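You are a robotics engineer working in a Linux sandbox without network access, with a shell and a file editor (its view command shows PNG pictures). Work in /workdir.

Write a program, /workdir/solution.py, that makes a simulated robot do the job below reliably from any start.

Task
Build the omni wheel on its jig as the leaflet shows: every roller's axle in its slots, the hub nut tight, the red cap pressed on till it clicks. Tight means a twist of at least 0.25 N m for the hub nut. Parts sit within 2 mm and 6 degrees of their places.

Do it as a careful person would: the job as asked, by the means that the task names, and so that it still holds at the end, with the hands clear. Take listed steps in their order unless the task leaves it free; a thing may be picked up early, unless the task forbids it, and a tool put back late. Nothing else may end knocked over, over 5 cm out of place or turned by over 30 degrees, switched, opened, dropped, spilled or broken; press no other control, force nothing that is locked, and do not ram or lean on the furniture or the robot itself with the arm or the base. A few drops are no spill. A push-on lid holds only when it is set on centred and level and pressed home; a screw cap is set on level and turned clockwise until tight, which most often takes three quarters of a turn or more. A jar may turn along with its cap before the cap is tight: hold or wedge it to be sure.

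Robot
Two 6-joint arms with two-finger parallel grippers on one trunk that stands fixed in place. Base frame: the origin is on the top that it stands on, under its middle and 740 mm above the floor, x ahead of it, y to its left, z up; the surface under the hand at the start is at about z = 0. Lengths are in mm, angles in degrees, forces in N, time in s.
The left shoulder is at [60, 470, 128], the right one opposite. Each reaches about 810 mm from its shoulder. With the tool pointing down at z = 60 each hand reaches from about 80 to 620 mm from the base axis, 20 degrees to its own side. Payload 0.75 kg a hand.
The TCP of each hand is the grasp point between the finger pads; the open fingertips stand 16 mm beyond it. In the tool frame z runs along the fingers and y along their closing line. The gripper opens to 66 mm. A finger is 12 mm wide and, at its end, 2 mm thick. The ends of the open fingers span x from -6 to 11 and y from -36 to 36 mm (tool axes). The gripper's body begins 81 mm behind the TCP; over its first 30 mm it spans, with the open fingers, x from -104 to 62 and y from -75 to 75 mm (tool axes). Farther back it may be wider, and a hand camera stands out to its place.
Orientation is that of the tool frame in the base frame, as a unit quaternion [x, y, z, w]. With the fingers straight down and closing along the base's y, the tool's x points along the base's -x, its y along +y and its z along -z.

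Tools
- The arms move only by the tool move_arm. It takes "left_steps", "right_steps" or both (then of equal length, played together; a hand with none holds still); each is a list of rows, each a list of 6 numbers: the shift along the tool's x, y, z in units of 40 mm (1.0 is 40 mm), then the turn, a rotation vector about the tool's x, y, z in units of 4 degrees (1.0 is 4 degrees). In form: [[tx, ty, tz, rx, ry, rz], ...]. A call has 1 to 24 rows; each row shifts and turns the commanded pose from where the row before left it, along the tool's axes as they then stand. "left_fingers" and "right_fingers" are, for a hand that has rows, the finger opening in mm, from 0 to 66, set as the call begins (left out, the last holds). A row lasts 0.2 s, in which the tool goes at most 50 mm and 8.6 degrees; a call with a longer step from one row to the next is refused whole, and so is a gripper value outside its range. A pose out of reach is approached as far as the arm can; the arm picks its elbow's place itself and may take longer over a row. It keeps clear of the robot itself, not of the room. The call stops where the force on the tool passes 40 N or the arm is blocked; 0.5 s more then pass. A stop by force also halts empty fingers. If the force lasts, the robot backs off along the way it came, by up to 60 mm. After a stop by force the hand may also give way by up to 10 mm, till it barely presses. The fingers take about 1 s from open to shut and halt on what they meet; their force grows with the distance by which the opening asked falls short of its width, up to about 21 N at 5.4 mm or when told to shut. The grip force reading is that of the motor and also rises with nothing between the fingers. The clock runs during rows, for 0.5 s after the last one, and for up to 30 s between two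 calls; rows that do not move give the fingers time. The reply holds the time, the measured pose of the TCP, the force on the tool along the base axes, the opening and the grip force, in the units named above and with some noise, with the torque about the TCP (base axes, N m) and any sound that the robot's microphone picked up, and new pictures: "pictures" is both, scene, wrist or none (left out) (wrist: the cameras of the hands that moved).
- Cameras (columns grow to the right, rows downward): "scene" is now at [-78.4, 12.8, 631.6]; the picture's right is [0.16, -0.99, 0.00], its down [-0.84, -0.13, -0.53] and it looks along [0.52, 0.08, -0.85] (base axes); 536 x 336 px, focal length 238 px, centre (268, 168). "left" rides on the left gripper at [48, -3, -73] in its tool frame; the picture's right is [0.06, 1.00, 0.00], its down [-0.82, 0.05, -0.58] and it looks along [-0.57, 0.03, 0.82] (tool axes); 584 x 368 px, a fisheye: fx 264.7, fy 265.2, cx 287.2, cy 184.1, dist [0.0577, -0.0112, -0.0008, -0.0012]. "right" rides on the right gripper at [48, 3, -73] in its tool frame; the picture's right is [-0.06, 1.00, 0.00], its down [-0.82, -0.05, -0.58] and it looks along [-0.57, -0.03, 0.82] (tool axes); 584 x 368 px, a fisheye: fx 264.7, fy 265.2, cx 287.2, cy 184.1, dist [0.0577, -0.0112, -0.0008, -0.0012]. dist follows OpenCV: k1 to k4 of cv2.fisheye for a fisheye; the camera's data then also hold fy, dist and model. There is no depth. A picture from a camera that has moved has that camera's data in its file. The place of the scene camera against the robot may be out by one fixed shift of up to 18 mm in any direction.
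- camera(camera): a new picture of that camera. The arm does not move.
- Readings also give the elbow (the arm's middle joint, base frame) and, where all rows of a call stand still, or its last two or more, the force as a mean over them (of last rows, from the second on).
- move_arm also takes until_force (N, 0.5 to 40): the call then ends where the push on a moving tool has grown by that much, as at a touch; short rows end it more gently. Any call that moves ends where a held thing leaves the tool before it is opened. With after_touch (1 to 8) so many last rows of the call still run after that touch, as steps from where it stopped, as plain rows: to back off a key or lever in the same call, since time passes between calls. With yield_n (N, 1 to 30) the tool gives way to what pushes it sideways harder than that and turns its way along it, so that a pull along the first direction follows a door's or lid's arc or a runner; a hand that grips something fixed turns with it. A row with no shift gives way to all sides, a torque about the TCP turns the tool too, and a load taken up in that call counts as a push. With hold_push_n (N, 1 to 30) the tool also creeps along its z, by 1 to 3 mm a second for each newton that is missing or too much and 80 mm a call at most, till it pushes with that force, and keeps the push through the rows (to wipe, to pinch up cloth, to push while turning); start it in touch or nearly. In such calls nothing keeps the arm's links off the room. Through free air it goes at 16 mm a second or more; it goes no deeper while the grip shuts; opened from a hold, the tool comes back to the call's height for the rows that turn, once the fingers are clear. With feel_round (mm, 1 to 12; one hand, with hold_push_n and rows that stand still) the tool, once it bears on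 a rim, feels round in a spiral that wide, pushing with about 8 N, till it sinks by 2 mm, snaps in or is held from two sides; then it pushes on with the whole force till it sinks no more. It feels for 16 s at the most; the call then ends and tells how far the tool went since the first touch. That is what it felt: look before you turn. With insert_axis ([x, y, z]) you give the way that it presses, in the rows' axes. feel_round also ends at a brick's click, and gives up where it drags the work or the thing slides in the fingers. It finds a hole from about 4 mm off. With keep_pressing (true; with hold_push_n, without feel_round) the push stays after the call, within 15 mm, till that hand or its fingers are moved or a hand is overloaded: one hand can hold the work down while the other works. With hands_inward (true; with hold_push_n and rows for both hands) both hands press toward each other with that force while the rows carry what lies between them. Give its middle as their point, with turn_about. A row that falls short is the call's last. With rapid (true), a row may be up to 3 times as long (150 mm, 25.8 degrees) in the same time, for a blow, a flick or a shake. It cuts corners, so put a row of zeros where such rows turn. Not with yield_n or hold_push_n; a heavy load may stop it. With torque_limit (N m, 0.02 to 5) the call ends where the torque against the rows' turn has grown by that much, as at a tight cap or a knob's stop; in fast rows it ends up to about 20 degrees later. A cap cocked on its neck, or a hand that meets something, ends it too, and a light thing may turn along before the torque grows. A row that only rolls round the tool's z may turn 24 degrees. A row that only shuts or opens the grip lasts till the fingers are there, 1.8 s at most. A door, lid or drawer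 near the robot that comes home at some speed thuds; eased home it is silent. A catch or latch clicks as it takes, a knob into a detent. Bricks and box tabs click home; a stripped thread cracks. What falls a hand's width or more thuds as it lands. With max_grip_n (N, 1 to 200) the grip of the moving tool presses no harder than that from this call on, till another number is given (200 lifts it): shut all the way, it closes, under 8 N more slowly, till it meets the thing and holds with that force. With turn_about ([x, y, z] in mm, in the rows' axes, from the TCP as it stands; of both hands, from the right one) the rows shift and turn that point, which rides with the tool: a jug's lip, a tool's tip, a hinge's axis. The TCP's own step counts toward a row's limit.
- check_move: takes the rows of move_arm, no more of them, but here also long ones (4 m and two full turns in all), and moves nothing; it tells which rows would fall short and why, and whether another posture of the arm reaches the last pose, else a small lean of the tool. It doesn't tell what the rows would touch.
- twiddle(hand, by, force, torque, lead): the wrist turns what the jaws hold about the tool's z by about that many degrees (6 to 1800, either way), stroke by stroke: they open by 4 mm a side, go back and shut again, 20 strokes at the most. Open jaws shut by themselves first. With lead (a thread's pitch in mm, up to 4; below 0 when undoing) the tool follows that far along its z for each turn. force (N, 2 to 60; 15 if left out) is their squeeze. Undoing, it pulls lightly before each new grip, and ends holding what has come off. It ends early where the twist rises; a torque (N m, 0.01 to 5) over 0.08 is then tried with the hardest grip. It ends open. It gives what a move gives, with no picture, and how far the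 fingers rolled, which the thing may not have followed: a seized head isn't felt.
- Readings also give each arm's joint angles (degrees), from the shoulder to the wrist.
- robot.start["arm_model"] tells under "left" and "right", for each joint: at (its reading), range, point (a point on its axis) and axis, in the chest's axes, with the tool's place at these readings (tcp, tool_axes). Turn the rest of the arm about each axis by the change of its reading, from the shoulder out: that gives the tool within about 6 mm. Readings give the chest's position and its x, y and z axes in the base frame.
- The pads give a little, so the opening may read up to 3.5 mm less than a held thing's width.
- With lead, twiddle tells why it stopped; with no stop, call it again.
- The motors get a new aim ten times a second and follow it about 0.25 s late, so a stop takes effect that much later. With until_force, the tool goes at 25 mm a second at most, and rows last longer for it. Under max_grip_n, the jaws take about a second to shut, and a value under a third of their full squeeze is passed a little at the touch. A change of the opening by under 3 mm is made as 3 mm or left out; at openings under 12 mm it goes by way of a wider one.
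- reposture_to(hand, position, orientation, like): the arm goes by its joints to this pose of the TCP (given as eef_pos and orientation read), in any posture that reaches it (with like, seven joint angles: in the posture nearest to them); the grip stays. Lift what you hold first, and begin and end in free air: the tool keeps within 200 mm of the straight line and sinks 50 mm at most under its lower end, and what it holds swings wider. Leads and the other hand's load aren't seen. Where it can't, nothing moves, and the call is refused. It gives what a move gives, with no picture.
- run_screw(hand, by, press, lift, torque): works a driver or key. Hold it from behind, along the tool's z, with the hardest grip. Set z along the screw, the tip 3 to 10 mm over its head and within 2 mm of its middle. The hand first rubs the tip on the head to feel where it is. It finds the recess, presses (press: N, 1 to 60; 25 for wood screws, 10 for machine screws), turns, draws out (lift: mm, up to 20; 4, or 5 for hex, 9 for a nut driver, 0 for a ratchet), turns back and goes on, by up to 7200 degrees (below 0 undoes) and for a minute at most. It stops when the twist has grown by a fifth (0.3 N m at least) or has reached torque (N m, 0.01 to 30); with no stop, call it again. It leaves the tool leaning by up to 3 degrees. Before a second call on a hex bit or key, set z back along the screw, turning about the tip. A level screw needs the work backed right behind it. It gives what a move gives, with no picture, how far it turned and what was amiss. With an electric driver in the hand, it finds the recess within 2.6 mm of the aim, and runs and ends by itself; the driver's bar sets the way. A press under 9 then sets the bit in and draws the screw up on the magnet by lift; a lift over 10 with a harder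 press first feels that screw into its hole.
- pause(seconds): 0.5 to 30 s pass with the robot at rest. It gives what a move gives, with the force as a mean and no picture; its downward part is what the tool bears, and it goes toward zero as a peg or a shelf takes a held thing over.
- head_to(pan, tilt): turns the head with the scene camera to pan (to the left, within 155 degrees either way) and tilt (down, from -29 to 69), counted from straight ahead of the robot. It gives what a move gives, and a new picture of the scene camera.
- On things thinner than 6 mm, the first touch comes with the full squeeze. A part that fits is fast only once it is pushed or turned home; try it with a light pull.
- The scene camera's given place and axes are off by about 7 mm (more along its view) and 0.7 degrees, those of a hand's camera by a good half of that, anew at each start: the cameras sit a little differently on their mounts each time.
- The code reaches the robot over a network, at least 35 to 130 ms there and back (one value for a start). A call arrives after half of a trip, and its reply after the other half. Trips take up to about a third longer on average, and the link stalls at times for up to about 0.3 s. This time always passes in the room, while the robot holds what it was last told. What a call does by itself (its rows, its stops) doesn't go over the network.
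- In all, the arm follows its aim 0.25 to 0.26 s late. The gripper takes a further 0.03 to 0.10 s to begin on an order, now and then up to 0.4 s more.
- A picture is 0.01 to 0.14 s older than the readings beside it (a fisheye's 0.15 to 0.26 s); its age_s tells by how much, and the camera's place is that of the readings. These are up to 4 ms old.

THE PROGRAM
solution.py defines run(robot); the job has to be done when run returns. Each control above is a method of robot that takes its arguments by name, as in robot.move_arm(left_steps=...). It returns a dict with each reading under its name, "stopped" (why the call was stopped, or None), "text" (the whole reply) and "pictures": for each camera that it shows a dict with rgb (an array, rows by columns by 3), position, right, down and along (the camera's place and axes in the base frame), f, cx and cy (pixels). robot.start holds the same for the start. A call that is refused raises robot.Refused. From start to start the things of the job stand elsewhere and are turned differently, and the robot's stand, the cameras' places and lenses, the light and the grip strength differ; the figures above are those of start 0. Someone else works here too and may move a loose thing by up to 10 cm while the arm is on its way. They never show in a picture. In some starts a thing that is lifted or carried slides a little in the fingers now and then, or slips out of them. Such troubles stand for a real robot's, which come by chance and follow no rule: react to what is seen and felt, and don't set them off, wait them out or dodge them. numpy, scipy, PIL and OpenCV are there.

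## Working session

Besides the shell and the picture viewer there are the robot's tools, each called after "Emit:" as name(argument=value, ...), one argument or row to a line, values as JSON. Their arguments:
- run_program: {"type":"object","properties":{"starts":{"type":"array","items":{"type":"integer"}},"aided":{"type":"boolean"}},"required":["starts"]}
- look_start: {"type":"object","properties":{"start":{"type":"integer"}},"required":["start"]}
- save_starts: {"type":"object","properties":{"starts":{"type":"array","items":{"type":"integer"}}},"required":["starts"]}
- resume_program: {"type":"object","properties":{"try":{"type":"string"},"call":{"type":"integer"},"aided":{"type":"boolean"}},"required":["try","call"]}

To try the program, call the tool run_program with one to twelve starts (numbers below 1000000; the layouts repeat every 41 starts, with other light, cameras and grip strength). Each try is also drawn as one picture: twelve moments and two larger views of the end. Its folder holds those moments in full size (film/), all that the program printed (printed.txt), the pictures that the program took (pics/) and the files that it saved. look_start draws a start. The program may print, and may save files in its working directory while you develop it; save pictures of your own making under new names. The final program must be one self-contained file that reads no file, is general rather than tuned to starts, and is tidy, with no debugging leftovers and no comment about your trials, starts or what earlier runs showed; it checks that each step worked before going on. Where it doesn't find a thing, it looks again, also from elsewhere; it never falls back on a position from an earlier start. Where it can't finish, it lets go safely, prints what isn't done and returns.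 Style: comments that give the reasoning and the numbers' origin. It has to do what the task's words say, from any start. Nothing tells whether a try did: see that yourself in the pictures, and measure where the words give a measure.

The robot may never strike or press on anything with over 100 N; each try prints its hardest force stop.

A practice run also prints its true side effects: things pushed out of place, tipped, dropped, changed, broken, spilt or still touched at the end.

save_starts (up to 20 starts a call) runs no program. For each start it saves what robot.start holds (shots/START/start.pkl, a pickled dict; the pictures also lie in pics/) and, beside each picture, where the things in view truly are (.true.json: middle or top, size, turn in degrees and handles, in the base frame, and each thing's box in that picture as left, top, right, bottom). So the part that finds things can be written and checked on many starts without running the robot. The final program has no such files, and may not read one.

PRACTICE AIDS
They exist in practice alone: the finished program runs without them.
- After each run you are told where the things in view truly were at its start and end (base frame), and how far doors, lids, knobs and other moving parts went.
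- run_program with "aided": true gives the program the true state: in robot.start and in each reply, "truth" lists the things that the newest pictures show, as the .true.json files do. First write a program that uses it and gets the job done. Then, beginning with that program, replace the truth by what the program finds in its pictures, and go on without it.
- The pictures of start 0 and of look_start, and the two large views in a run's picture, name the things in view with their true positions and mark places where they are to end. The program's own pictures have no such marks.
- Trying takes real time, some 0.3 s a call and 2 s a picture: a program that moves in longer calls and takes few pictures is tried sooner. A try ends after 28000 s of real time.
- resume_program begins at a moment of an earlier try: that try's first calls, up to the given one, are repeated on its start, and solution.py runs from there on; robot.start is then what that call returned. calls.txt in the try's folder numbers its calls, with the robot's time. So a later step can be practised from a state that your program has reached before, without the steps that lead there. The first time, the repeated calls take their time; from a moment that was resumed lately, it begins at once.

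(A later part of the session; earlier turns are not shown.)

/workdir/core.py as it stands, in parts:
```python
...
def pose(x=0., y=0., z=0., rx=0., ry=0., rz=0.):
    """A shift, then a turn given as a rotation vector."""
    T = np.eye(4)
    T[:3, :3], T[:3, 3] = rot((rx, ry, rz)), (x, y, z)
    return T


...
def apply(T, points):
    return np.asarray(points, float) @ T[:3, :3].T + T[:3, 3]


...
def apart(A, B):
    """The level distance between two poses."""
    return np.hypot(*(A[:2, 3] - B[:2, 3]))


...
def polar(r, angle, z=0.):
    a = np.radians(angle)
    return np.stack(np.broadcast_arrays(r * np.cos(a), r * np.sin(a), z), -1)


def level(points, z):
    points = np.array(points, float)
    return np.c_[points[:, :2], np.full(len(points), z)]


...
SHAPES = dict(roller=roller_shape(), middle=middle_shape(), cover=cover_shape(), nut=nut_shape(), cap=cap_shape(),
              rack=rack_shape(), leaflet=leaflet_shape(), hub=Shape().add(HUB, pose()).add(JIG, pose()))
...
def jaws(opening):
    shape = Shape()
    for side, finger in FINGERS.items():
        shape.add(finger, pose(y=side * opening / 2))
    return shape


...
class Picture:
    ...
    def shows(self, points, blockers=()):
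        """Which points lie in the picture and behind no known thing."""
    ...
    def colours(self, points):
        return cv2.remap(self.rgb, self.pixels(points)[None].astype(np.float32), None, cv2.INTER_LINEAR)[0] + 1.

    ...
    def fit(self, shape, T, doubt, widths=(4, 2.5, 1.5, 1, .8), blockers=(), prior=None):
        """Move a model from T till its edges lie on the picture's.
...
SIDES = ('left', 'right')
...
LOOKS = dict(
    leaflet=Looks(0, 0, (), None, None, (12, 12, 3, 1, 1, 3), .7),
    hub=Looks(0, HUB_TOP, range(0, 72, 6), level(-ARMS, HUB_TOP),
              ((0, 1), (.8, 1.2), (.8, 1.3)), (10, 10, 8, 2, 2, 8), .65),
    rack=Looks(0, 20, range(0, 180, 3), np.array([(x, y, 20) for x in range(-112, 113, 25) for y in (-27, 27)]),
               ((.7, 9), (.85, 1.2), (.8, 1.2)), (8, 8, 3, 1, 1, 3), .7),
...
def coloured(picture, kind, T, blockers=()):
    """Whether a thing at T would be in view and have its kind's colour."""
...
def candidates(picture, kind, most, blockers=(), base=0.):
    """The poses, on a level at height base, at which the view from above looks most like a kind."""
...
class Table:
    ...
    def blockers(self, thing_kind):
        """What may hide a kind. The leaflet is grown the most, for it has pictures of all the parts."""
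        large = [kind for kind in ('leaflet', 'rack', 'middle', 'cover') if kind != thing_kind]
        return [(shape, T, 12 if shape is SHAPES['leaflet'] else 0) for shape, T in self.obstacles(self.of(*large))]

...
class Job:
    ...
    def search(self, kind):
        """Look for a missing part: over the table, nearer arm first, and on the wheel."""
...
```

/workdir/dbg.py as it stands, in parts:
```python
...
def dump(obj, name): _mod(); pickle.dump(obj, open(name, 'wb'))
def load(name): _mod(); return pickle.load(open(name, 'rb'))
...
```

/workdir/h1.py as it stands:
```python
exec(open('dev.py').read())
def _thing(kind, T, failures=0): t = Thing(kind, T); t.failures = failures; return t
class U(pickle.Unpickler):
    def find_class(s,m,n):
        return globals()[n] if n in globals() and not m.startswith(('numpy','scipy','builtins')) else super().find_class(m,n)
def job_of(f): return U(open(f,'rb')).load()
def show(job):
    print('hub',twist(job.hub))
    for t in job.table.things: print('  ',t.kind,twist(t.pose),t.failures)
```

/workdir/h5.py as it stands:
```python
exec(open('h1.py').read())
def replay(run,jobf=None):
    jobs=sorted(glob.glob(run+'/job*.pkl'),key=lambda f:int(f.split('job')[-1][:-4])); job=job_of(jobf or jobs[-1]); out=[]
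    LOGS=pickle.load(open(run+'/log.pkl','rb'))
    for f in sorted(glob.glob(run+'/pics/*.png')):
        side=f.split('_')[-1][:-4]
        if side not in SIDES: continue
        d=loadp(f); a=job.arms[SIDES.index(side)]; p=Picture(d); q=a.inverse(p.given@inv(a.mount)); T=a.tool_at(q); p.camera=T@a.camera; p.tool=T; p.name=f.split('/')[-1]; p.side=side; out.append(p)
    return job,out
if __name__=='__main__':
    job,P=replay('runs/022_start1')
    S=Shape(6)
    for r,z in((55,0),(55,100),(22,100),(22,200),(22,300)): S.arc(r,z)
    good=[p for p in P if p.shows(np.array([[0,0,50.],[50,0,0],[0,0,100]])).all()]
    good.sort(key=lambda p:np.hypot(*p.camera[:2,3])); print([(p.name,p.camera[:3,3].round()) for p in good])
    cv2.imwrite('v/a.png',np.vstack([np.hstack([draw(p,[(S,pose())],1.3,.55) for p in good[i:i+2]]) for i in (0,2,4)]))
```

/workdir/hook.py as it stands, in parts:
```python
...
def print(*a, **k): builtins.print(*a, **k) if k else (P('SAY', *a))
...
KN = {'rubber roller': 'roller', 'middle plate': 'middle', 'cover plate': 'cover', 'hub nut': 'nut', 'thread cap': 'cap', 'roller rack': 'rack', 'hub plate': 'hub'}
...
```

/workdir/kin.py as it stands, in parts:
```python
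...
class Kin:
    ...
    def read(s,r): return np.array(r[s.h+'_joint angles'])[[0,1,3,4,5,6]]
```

View /workdir/runs/025_start18/film.png

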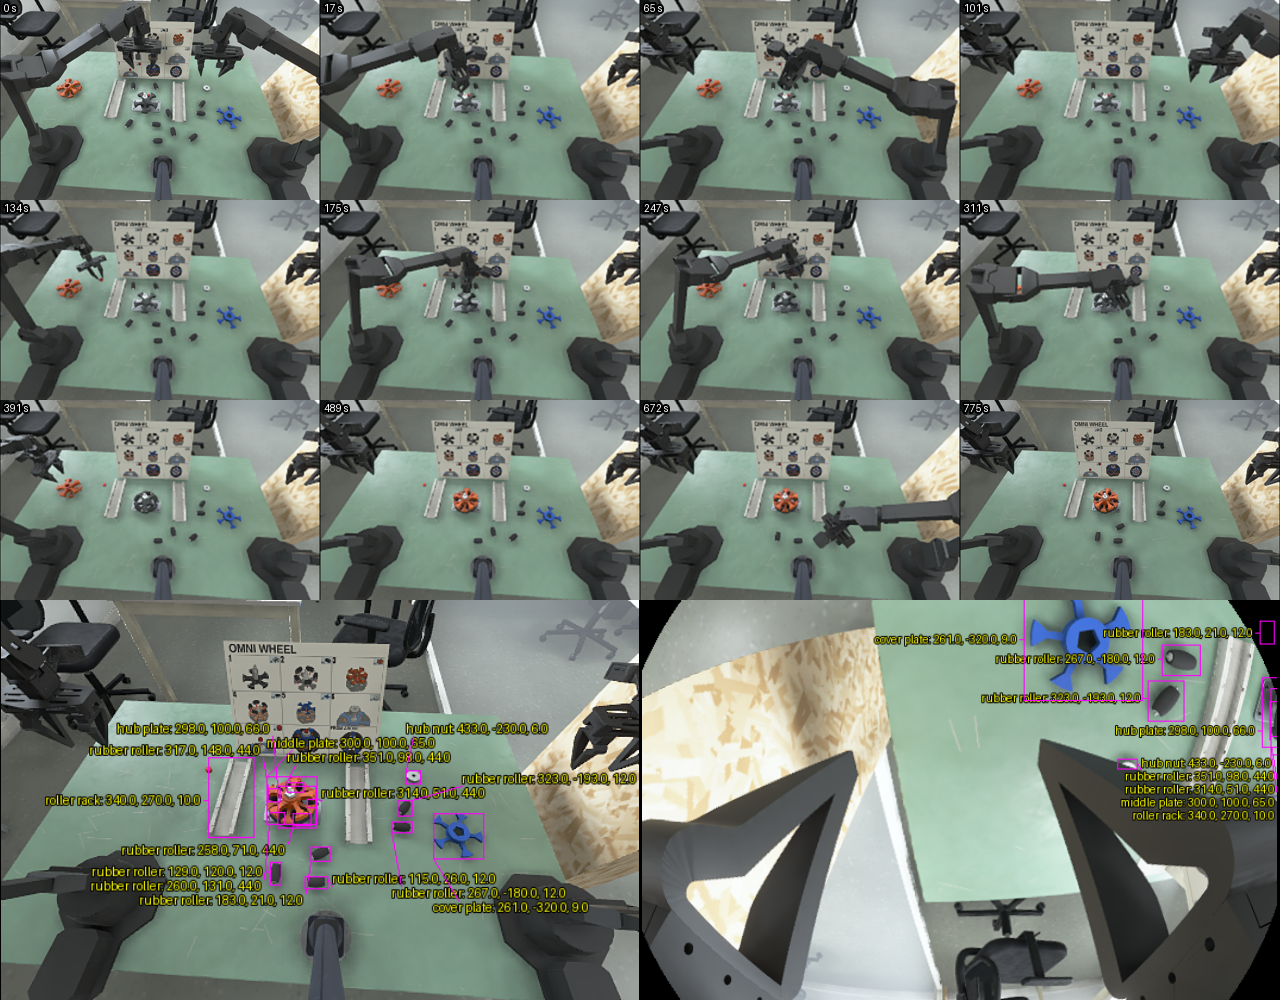

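```bash
cd /workdir && python3 - <<'E'
import glob,re,numpy as np
for d in sorted(glob.glob('runs/02[2-9]_start*/out.txt')):
    kind=None; out=[]; n=0
    for l in open(d):
        m=re.search(r'CHOOSE (\w+)',l)
        if m: kind=m[1]
        n+='took True' in l
        m=re.search(r'\[(\d+) .*held ([\d.]+) ([\d.]+) (\d+) \[(.*)\]',l)
        if m:
            v=np.array(m[5].split(),float)
            if abs(v[:3]).max()>1.6 or abs(v[3:]).max()>4: out.append(f'{kind}@{m[1]} s{m[3]} {v.round(1).tolist()}')
    print(d[5:-8],n,*out)
E
python3 - <<'E'
import pickle,numpy as np
L=pickle.load(open('/workdir/runs/025_start18/log.pkl','rb'))
for n in range(229,246):
    name,k,r=L[n]; t=[x for x in r.get('truth',[]) if x['name']=='middle plate']
    print(n,name,len(k.get('left_steps',[])),r.get('t'),r.get('left_eef_pos'),r.get('left_grip_width'),r.get('left_grasp_force'),r.get('left_force'),r.get('heard'),t and (t[0]['centre'],t[0]['tilt']))
E
```

```text
022_start0 6
022_start1 12
022_start8 12 roller@412 s0.93 [0.4, -0.1, 1.8, 0.0, -0.7, -0.1]
024_start18 0
024_start20 14 nut@425 s0.86 [-1.0, -0.0, -1.8, -0.6, -0.7, -0.0]
024_start25 14 middle@216 s0.83 [-0.1, -0.2, -3.7, -0.4, 0.1, 0.1] cover@406 s0.91 [-0.4, -0.6, -3.5, -0.4, -0.2, 0.7]
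025_start10 15
025_start18 12 roller@147 s0.77 [0.3, 0.1, -1.1, 0.0, -5.4, -0.1] middle@235 s0.88 [-0.3, -0.3, -4.6, -0.2, -0.1, -0.8] roller@356 s0.86 [-0.2, -0.0, -0.4, -0.0, -4.4, 0.3]
025_start2 5
025_start27 16 roller@144 s0.75 [0.2, -0.0, -1.0, -0.0, -5.0, 0.1] roller@146 s0.77 [-0.1, 0.0, 1.2, 0.0, 5.3, -0.3] roller@205 s0.74 [0.1, -0.0, -0.8, -0.0, -5.0, 1.1] roller@207 s0.79 [-0.1, 0.0, 1.1, 0.1, 5.8, -1.2]
025_start3 11 roller@356 s0.85 [-0.1, 0.0, 0.7, -0.0, -7.9, -0.7]
025_start4 14
229 move_arm 4 400.3 [383.3, 551.1, 47.2] 57.8 0.2 [1.4, 0.4, 1.1] None ([382.0, 546.0, 18.0], 0)
230 move_arm 1 401.5 [383.0, 551.7, 46.9] 38.0 33.5 [0.9, 0.0, 0.5] None ([382.0, 546.0, 18.0], 0)
231 move_arm 8 403.8 [382.0, 551.2, 84.6] 38.0 33.5 [2.3, 1.1, -1.2] None ([381.0, 545.0, 56.0], 0)
232 camera 0 None None None None None None ([381.0, 545.0, 56.0], 0)
233 move_arm 24 409.5 [293.8, 188.9, 174.3] 38.0 32.5 [-4.0, 5.9, -2.9] None ([289.0, 191.0, 140.0], 0)
234 move_arm 9 411.9 [303.3, 98.0, 170.7] 38.0 32.7 [-0.6, -0.6, -2.4] None ([299.0, 101.0, 136.0], 0)
235 camera 0 None None None None None None ([299.0, 101.0, 137.0], 0)
236 move_arm 9 414.6 [303.9, 97.5, 146.6] 38.0 32.9 [-1.2, 1.5, -3.1] None ([300.0, 101.0, 112.0], 1)
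237 camera 0 None None None None None None ([301.0, 101.0, 112.0], 1)
238 move_arm 3 416.1 [303.6, 95.8, 146.9] 38.0 33.1 [0.3, 0.6, -2.3] None ([300.0, 99.0, 113.0], 1)
239 move_arm 3 417.3 [303.7, 96.9, 147.0] 38.0 32.8 [-1.2, 0.7, -3.3] None ([300.0, 100.0, 113.0], 1)
240 move_arm 6 419.2 [304.3, 96.0, 141.3] 38.0 33.3 [1.2, -3.2, 0.1] None ([300.0, 100.0, 107.0], 0)
241 move_arm 4 420.6 [304.1, 96.6, 138.5] 38.0 32.7 [0.9, -1.7, -0.4] None ([300.0, 100.0, 104.0], 1)
242 move_arm 5 422.3 [304.1, 95.9, 128.0] 38.0 33.3 [1.1, -0.7, 3.0] None ([300.0, 100.0, 94.0], 1)
243 move_arm 5 423.9 [303.9, 96.8, 117.5] 38.0 32.5 [-0.9, 0.7, 1.0] None ([300.0, 100.0, 83.0], 1)
244 move_arm 5 425.3 [303.7, 96.3, 113.9] 8.8 32.5 [-1.4, 3.4, -2.4] None ([300.0, 100.0, 65.0], 0)
245 move_arm 1 426.1 [303.8, 96.3, 113.9] 8.8 32.9 [-1.5, 2.9, -2.0] None ([300.0, 100.0, 65.0], 0)
```

```bash
cd /workdir && grep -E "nut" runs/025_start27/out.txt | sed -n '1,14p;92,104p' | cut -c1-150; grep -n "roller\[259\|roller\[26.. 10" runs/025_start2/out.txt | cut -c1-200;  grep -n "cap\[32" runs/025_start18/out.txt | cut -c1-200; sed -n '/^\[39[0-9]/,/^\[412/p' runs/025_start3/out.txt | grep -v "   wheel" | cut -c1-150 | tail -12
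```

```text
[20 43s]    spot +nut[ 398. -107.] +roller[ 443. -183.] 
[46 109s] BEGUN [304.99 -98.13 180.83] ['cap', 'cover', 'leaflet', 'middle', 'nut', 'rack', 'rack', 'roller', 'roller', 'roller', 'roller', 'roller', 
[46 109s] CHOOSE nut right [ 402.45 -105.49   -1.44    0.  ] grip 0 cost 0.05 lean 1 of 1 cpu 0.0
[66 146s]    spot -nut[  80. -200.] d1
[101 203s]    spot +nut[  79. -202.] 
[103 206s]    spot -nut[  79. -202.] d2
[443 744s] SEARCH nut
[445 747s]    spot +nut[  79. -203.] 
[451 755s] CHOOSE nut right [  79.47 -202.93   -2.83   -0.  ] grip 0 cost 0.06 lean 1 of 1 cpu 0.1
[456 764s]    spot -nut[  81. -202.] d12
[456 764s] SEARCH nut
[458 770s]    spot +nut[  79. -201.] 
[464 778s] CHOOSE nut right [  78.82 -200.54   -1.07    0.  ] grip 0 cost 0.02 lean 0 of 1 cpu 0.1
[468 786s]    spot -nut[  82. -202.] d13
[701 1184s]    spot +nut[  80. -203.] 
[707 1191s] CHOOSE nut right [  79.98 -203.07   -2.61   -0.  ] grip 0 cost 0.06 lean 1 of 1 cpu 0.1
[711 1200s]    spot -nut[  82. -201.] d33
[711 1200s] SEARCH nut
[713 1205s]    spot +nut[  79. -200.] 
[719 1213s] CHOOSE nut right [  78.69 -200.36    0.03    0.  ] grip 0 cost 0.03 lean 1 of 1 cpu 0.1
[723 1221s]    spot -nut[  81. -202.] d34
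[723 1221s] SEARCH nut
[725 1225s]    spot +nut[  80. -202.] 
[731 1233s] CHOOSE nut right [  79.65 -202.19   -1.57    0.  ] grip 0 cost 0.07 lean 1 of 1 cpu 0.1
[735 1240s]    spot -nut[  82. -201.] d35
[735 1240s] SEARCH nut
[737 1246s]    spot +nut[  80. -203.] 
12:[41 97s]    spot +roller[259. 104.] 
232:[398 705s]    spot +cap[320.  75.] 
[391 631s]    sink left 0.6 [-1.1, 3.2, -1.8]
[392 631s]    held 23.0 0.81 119 [-0.07 -0.02  0.03  0.   -0.15 -0.02] 
[394 634s]    settle 2 [0.46 0.01 0.83] [-0.5   0.18 -0.14]
[396 637s]    sink left 0.6 [-2.6, 6.1, -2.5]
[397 638s]    lowered [-0.2  -0.03 -0.09  0.09  0.32 -0.26] [-0.1, 2.7, 5.6]
[401 642s]   SEAT roller True 0.94 100 [ 1.22 -0.24  0.69 -0.   -0.47 -0.1 ] ([291.0, -20.0, 71.0], 126.0, 2)
[401 642s] PEEK roller [ 279.2  -232.72   15.66    0.72   -2.83   34.72]
[404 652s] SAY no roller can be reached
[408 658s] CHOOSE roller right [ 277.29 -229.18   16.38   31.87] grip 2 cost 5.42 lean 17 of 1 cpu 0.3
[412 664s]  took False 44.0
```

```bash
cd /workdir && rm -f v/a.png; python3 - <<'E'
import cv2,numpy as np,glob
a=cv2.imread('runs/025_start27/d012.jpg'); b=cv2.imread('runs/025_start27/d001.jpg')
fs=sorted(glob.glob('runs/025_start3/pics/*right.png')); c=cv2.resize(cv2.imread(fs[-5])[::-1,::-1],None,fx=2,fy=2,interpolation=cv2.INTER_CUBIC); d=cv2.resize(cv2.imread(fs[-3])[::-1,::-1],None,fx=2,fy=2,interpolation=cv2.INTER_CUBIC)
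cv2.imwrite('v/a.png',np.vstack([np.hstack([x[150:700,250:950] for x in r]) for r in ((a,b),(c,d))]))
E
```

```text
(no output)
```

View /workdir/v/a.png

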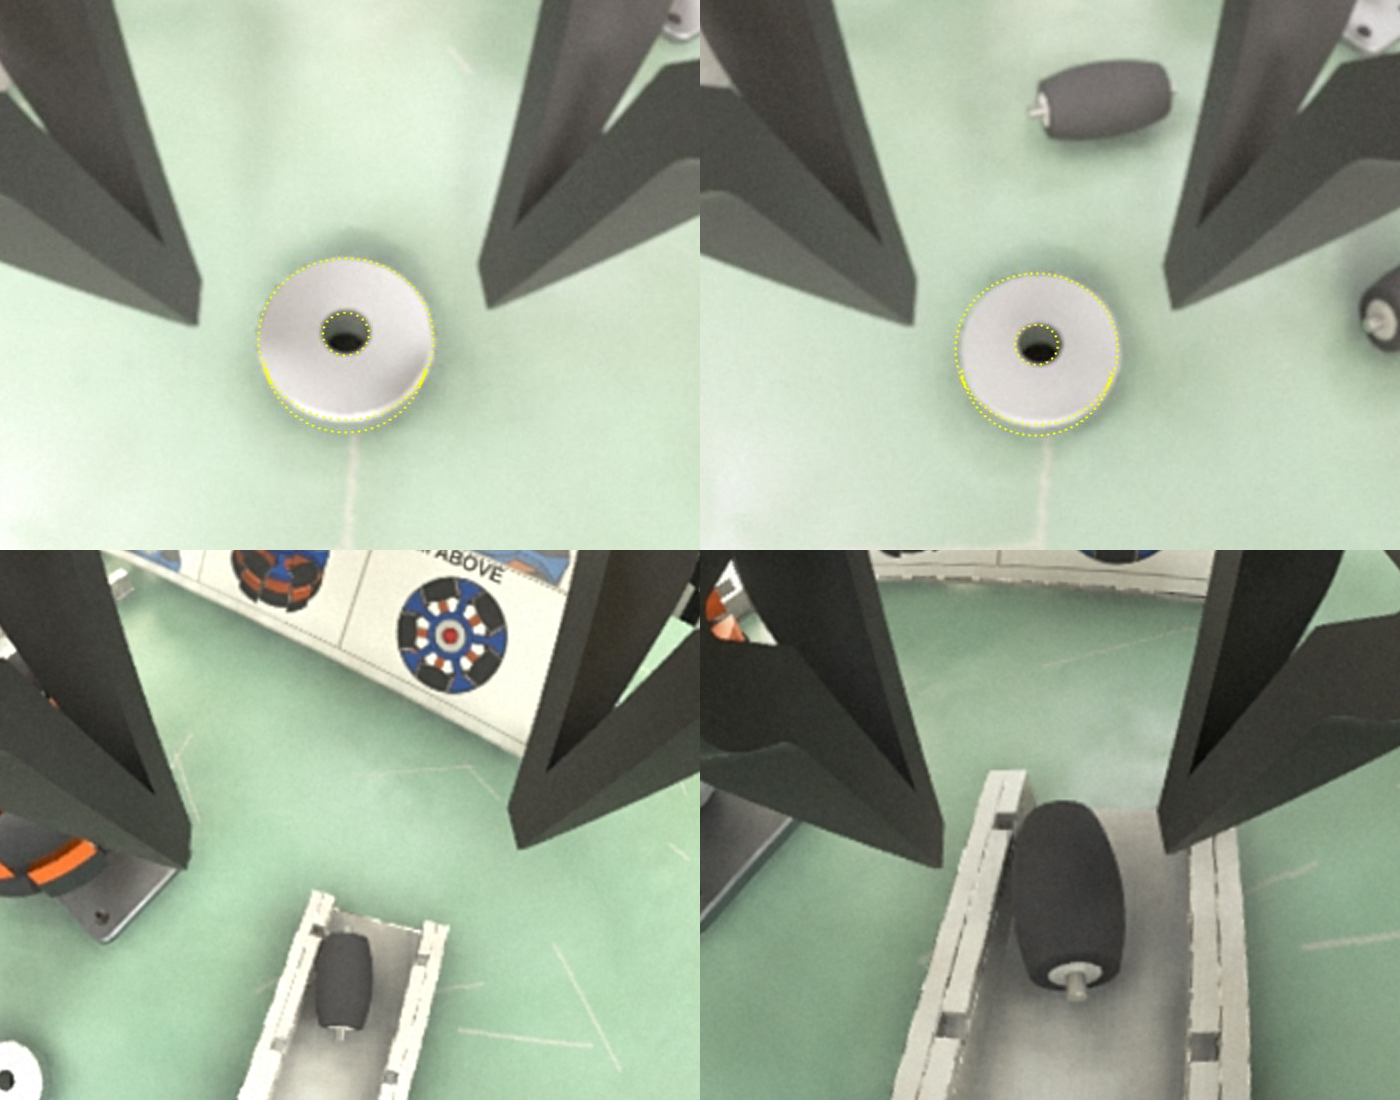

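```bash
cd /workdir && cat > h9.py <<'E'
src=open('h5.py').read(); exec(src[:src.index("if __name__")])
# score and colour statistics of true and false detections over whole runs
import os
rows=[]
for run in sys.argv[2:]:
    job,P=replay(run); L=pickle.load(open(run+'/log.pkl','rb')); cams=[(k,r) for n,k,r in L if n=='camera' and k['camera']!='scene']; P=[p for p in P if not p.name.startswith('000')]
    assert len(cams)==len(P),(len(cams),len(P))
    ops={}; seq=[]
    for n,k,r in L:
        for s in SIDES: ops[s]=r.get(s+'_grip_width',ops.get(s))
        if n=='camera' and k['camera']!='scene': seq.append(ops[k['camera']])
    jobs=sorted((int(f.split('job')[-1][:-4]),f) for f in glob.glob(run+'/job*.pkl')); calls=[i for i,(n,k,r) in enumerate(L) if n=='camera' and k['camera']!='scene']
    for p,(k,r),op,c in zip(P,cams,seq,calls):
        if op<31 and op>10 or op in (0,): continue
        J=job_of([f for n,f in jobs if n<=c or n==jobs[1][0]][-1]); p.blockers.append((jaws(op),p.tool,1.))
        for kind in ('nut','cap','roller','middle','cover'):
            bl=J.table.blockers(kind); lk=LOOKS[kind]
            tr=[t for t in r.get('truth',[]) if KN.get(t['name'])==kind]
            for T in candidates(p,kind,16 if kind=='roller' else 3,bl):
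                f=p.fit(SHAPES[kind],T,lk.doubt,blockers=bl)
                if f.score<.45 or f.count<=50 or np.sqrt(f.spread[:2,:2].trace())>5: continue
                t=min(tr,key=lambda t:np.hypot(*(f.pose[:2,3]-t['centre'][:2])),default=None); d=np.hypot(*(f.pose[:2,3]-t['centre'][:2])) if t else 99
                face=apply(f.pose,lk.face); col=np.median(p.colours(face),0); around=level(f.pose[:3,3]+polar(SHAPES[kind].radius+12,range(0,360,15)),0)
                rows.append(dict(run=run,name=p.name,kind=kind,true=d<18 and t['centre'][2]<22,d=d,z=t and t['centre'][2],score=f.score,count=f.count,col=(col.mean()/np.percentile(p.colours(around).mean(1),80),col[0]/col[1],col[2]/col[1]),vis=p.shows(face,bl).mean(),dist=np.linalg.norm((f.pose-p.camera)[:3,3]),pose=f.pose,hub=apart(f.pose,J.hub),ok=coloured(p,kind,f.pose,bl)))
pickle.dump(rows,open(sys.argv[1],'wb'))
E
(python3 h9.py v/r1.pkl runs/025_start{27,2,4} & python3 h9.py v/r2.pkl runs/025_start{18,3,10} runs/024_start20; wait) 2>&1 | tail -5; cat > h10.py <<'E'
import pickle,numpy as np,glob
np.set_printoptions(suppress=True,precision=2,linewidth=200)
R=sum((pickle.load(open(f,'rb')) for f in glob.glob('v/r?.pkl')),[]); least=dict(nut=.75,cap=.55,roller=.72,middle=.65,cover=.65)
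for k in least:
    T=[r for r in R if r['kind']==k and r['true'] and r['d']<12]; pc=(0,1,5,50,95,100)
    print(k,len(T),'score',np.percentile([r['score'] for r in T],pc),'near',np.percentile([r['score'] for r in T if r['dist']<200],pc)); print('   col',np.percentile([r['col'] for r in T],(0,1,99,100),axis=0).T.round(2).tolist())
    F=[r for r in R if r['kind']==k and not r['true'] and r['ok'] and r['score']>least[k]-.1 and not (r['d']<40 and r['z']>22 and k!='roller')]
    print('   false',len(F))
    for r in sorted(F,key=lambda r:-r['score'])[:9]: print('     ',r['run'][9:],r['name'],round(r['score'],2),r['count'],np.array(r['col']),'vis',round(r['vis'],2),'dist',round(r['dist']),'hub',round(r['hub']),r['pose'][:3,3].round(),round(r['d']),r['z'])
E
python3 h10.py
```

```text
nut 185 score [0.67 0.69 0.71 0.84 0.94 0.97] near [0.67 0.68 0.7  0.76 0.85 0.97]
   col [[0.51, 0.94, 1.55, 1.59], [0.95, 0.96, 1.03, 1.06], [0.85, 0.91, 1.01, 1.02]]
   false 20
      start27 843_right.png 0.9 114 [1.2 1.  1. ] vis 0.62 dist 389 hub 248 [  80. -200.   -0.] 242 105.0
      start27 851_right.png 0.84 136 [1.09 1.02 0.98] vis 1.0 dist 168 hub 245 [  83. -201.   -4.] 240 99.0
      start27 731_right.png 0.84 52 [0.88 1.06 0.92] vis 0.38 dist 599 hub 213 [241. 104.   0.] 346 6.0
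      start27 839_right.png 0.78 137 [1.09 1.02 0.98] vis 1.0 dist 164 hub 246 [  82. -201.   -2.] 240 107.0
      start3 026_left.png 0.76 51 [0.73 0.99 0.99] vis 0.5 dist 506 hub 56 [ 233. -104.   -1.] 97 6.0
      start3 024_left.png 0.75 56 [0.8  0.94 0.97] vis 0.5 dist 511 hub 58 [ 232. -107.   -1.] 96 6.0
      start18 293_left.png 0.74 64 [0.74 0.99 0.97] vis 0.38 dist 386 hub 250 [ 443. -104.   -2.] 127 6.0
      start10 360_right.png 0.74 71 [1.12 0.89 0.96] vis 0.62 dist 345 hub 325 [ 136. -276.   -0.] 409 6.0
      start27 853_right.png 0.74 143 [1.15 1.02 0.98] vis 1.0 dist 123 hub 247 [  82. -202.   -2.] 241 98.0
cap 111 score [0.47 0.47 0.58 0.86 0.92 0.96] near [0.55 0.59 0.73 0.87 0.92 0.93]
   col [[0.46, 0.49, 0.86, 0.88], [1.43, 1.65, 3.02, 3.04], [0.83, 0.85, 1.0, 1.01]]
   false 12
      start27 1068_left.png 0.82 124 [0.73 2.02 0.94] vis 1.0 dist 135 hub 188 [143.  -3.   0.] 394 7.0
      start18 443_right.png 0.6 71 [1.06 1.61 0.76] vis 1.0 dist 230 hub 34 [322.  75.   1.] 99 None
      start10 025_left.png 0.59 97 [0.8  1.75 0.8 ] vis 1.0 dist 424 hub 351 [352. 351.  -0.] 167 7.0
      start18 297_left.png 0.59 79 [0.83 1.7  0.73] vis 0.75 dist 416 hub 83 [375. 125.   0.] 240 7.0
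      start10 023_left.png 0.56 97 [0.91 1.71 0.78] vis 1.0 dist 446 hub 407 [381. 403.   0.] 150 7.0
      start27 429_right.png 0.54 146 [0.72 2.09 0.91] vis 1.0 dist 316 hub 407 [374. 303.   3.] 99 None
      start3 287_left.png 0.54 149 [1.02 1.61 0.77] vis 1.0 dist 288 hub 156 [373.  49.   1.] 195 7.0
      start18 004_left.png 0.52 120 [0.9  1.64 0.72] vis 1.0 dist 371 hub 405 [386. 494.   1.] 399 7.0
      start3 276_left.png 0.47 61 [0.97 1.77 0.78] vis 1.0 dist 154 hub 400 [206. 345.   0.] 225 7.0
roller 766 score [0.46 0.48 0.54 0.9  0.96 0.98] near [0.47 0.48 0.54 0.9  0.95 0.97]
   col [[0.23, 0.3, 0.53, 0.61], [0.86, 0.94, 1.06, 1.07], [0.87, 0.9, 1.06, 1.07]]
   false 76
      start27 401_left.png 0.91 138 [0.32 1.02 0.96] vis 1.0 dist 111 hub 276 [375. 169.  12.] 228 44.0
      start27 225_right.png 0.9 139 [0.45 1.05 0.98] vis 1.0 dist 161 hub 420 [ 547. -442.   12.] 373 44.0
      start27 431_right.png 0.9 139 [0.4  1.05 0.99] vis 1.0 dist 117 hub 283 [163. 146.  11.] 231 71.0
      start27 302_right.png 0.89 137 [0.4  1.04 0.99] vis 1.0 dist 116 hub 203 [ 176. -255.   13.] 149 44.0
      start27 125_right.png 0.88 139 [0.41 1.04 0.97] vis 1.0 dist 116 hub 169 [ 142. -145.   12.] 113 12.0
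      start27 227_right.png 0.88 137 [0.42 1.05 0.98] vis 1.0 dist 117 hub 420 [ 546. -442.   12.] 373 44.0
      start27 161_right.png 0.88 137 [0.43 1.06 0.99] vis 1.0 dist 114 hub 169 [157. -18.  12.] 114 44.0
      start27 429_right.png 0.88 141 [0.43 1.04 0.98] vis 1.0 dist 152 hub 283 [164. 146.  11.] 231 71.0
      start27 196_right.png 0.87 139 [0.44 1.06 0.98] vis 1.0 dist 118 hub 279 [ 341. -375.   13.] 210 12.0
middle 33 score [0.81 0.81 0.82 0.89 0.91 0.92] near [0.87 0.87 0.87 0.89 0.92 0.92]
   col [[0.83, 0.83, 1.04, 1.04], [1.38, 1.39, 2.07, 2.07], [0.49, 0.5, 0.71, 0.72]]
   false 2
      start27 264_left.png 0.87 600 [0.95 1.45 0.67] vis 0.7 dist 183 hub 430 [210. 321.   1.] 430 65.0
      start27 266_left.png 0.86 592 [0.95 1.48 0.69] vis 0.8 dist 142 hub 430 [210. 321.   1.] 431 65.0
cover 47 score [0.87 0.88 0.88 0.94 0.97 0.97] near [0.87 0.87 0.88 0.91 0.95 0.95]
   col [[0.45, 0.49, 0.82, 0.82], [0.55, 0.56, 0.9, 0.96], [1.46, 1.47, 1.98, 2.01]]
   false 2
      start27 469_right.png 0.89 416 [0.73 0.63 1.81] vis 0.9 dist 134 hub 406 [ 259. -502.    1.] 404 83.0
      start27 467_right.png 0.89 422 [0.73 0.61 1.8 ] vis 0.9 dist 175 hub 406 [ 259. -502.    2.] 404 83.0
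```

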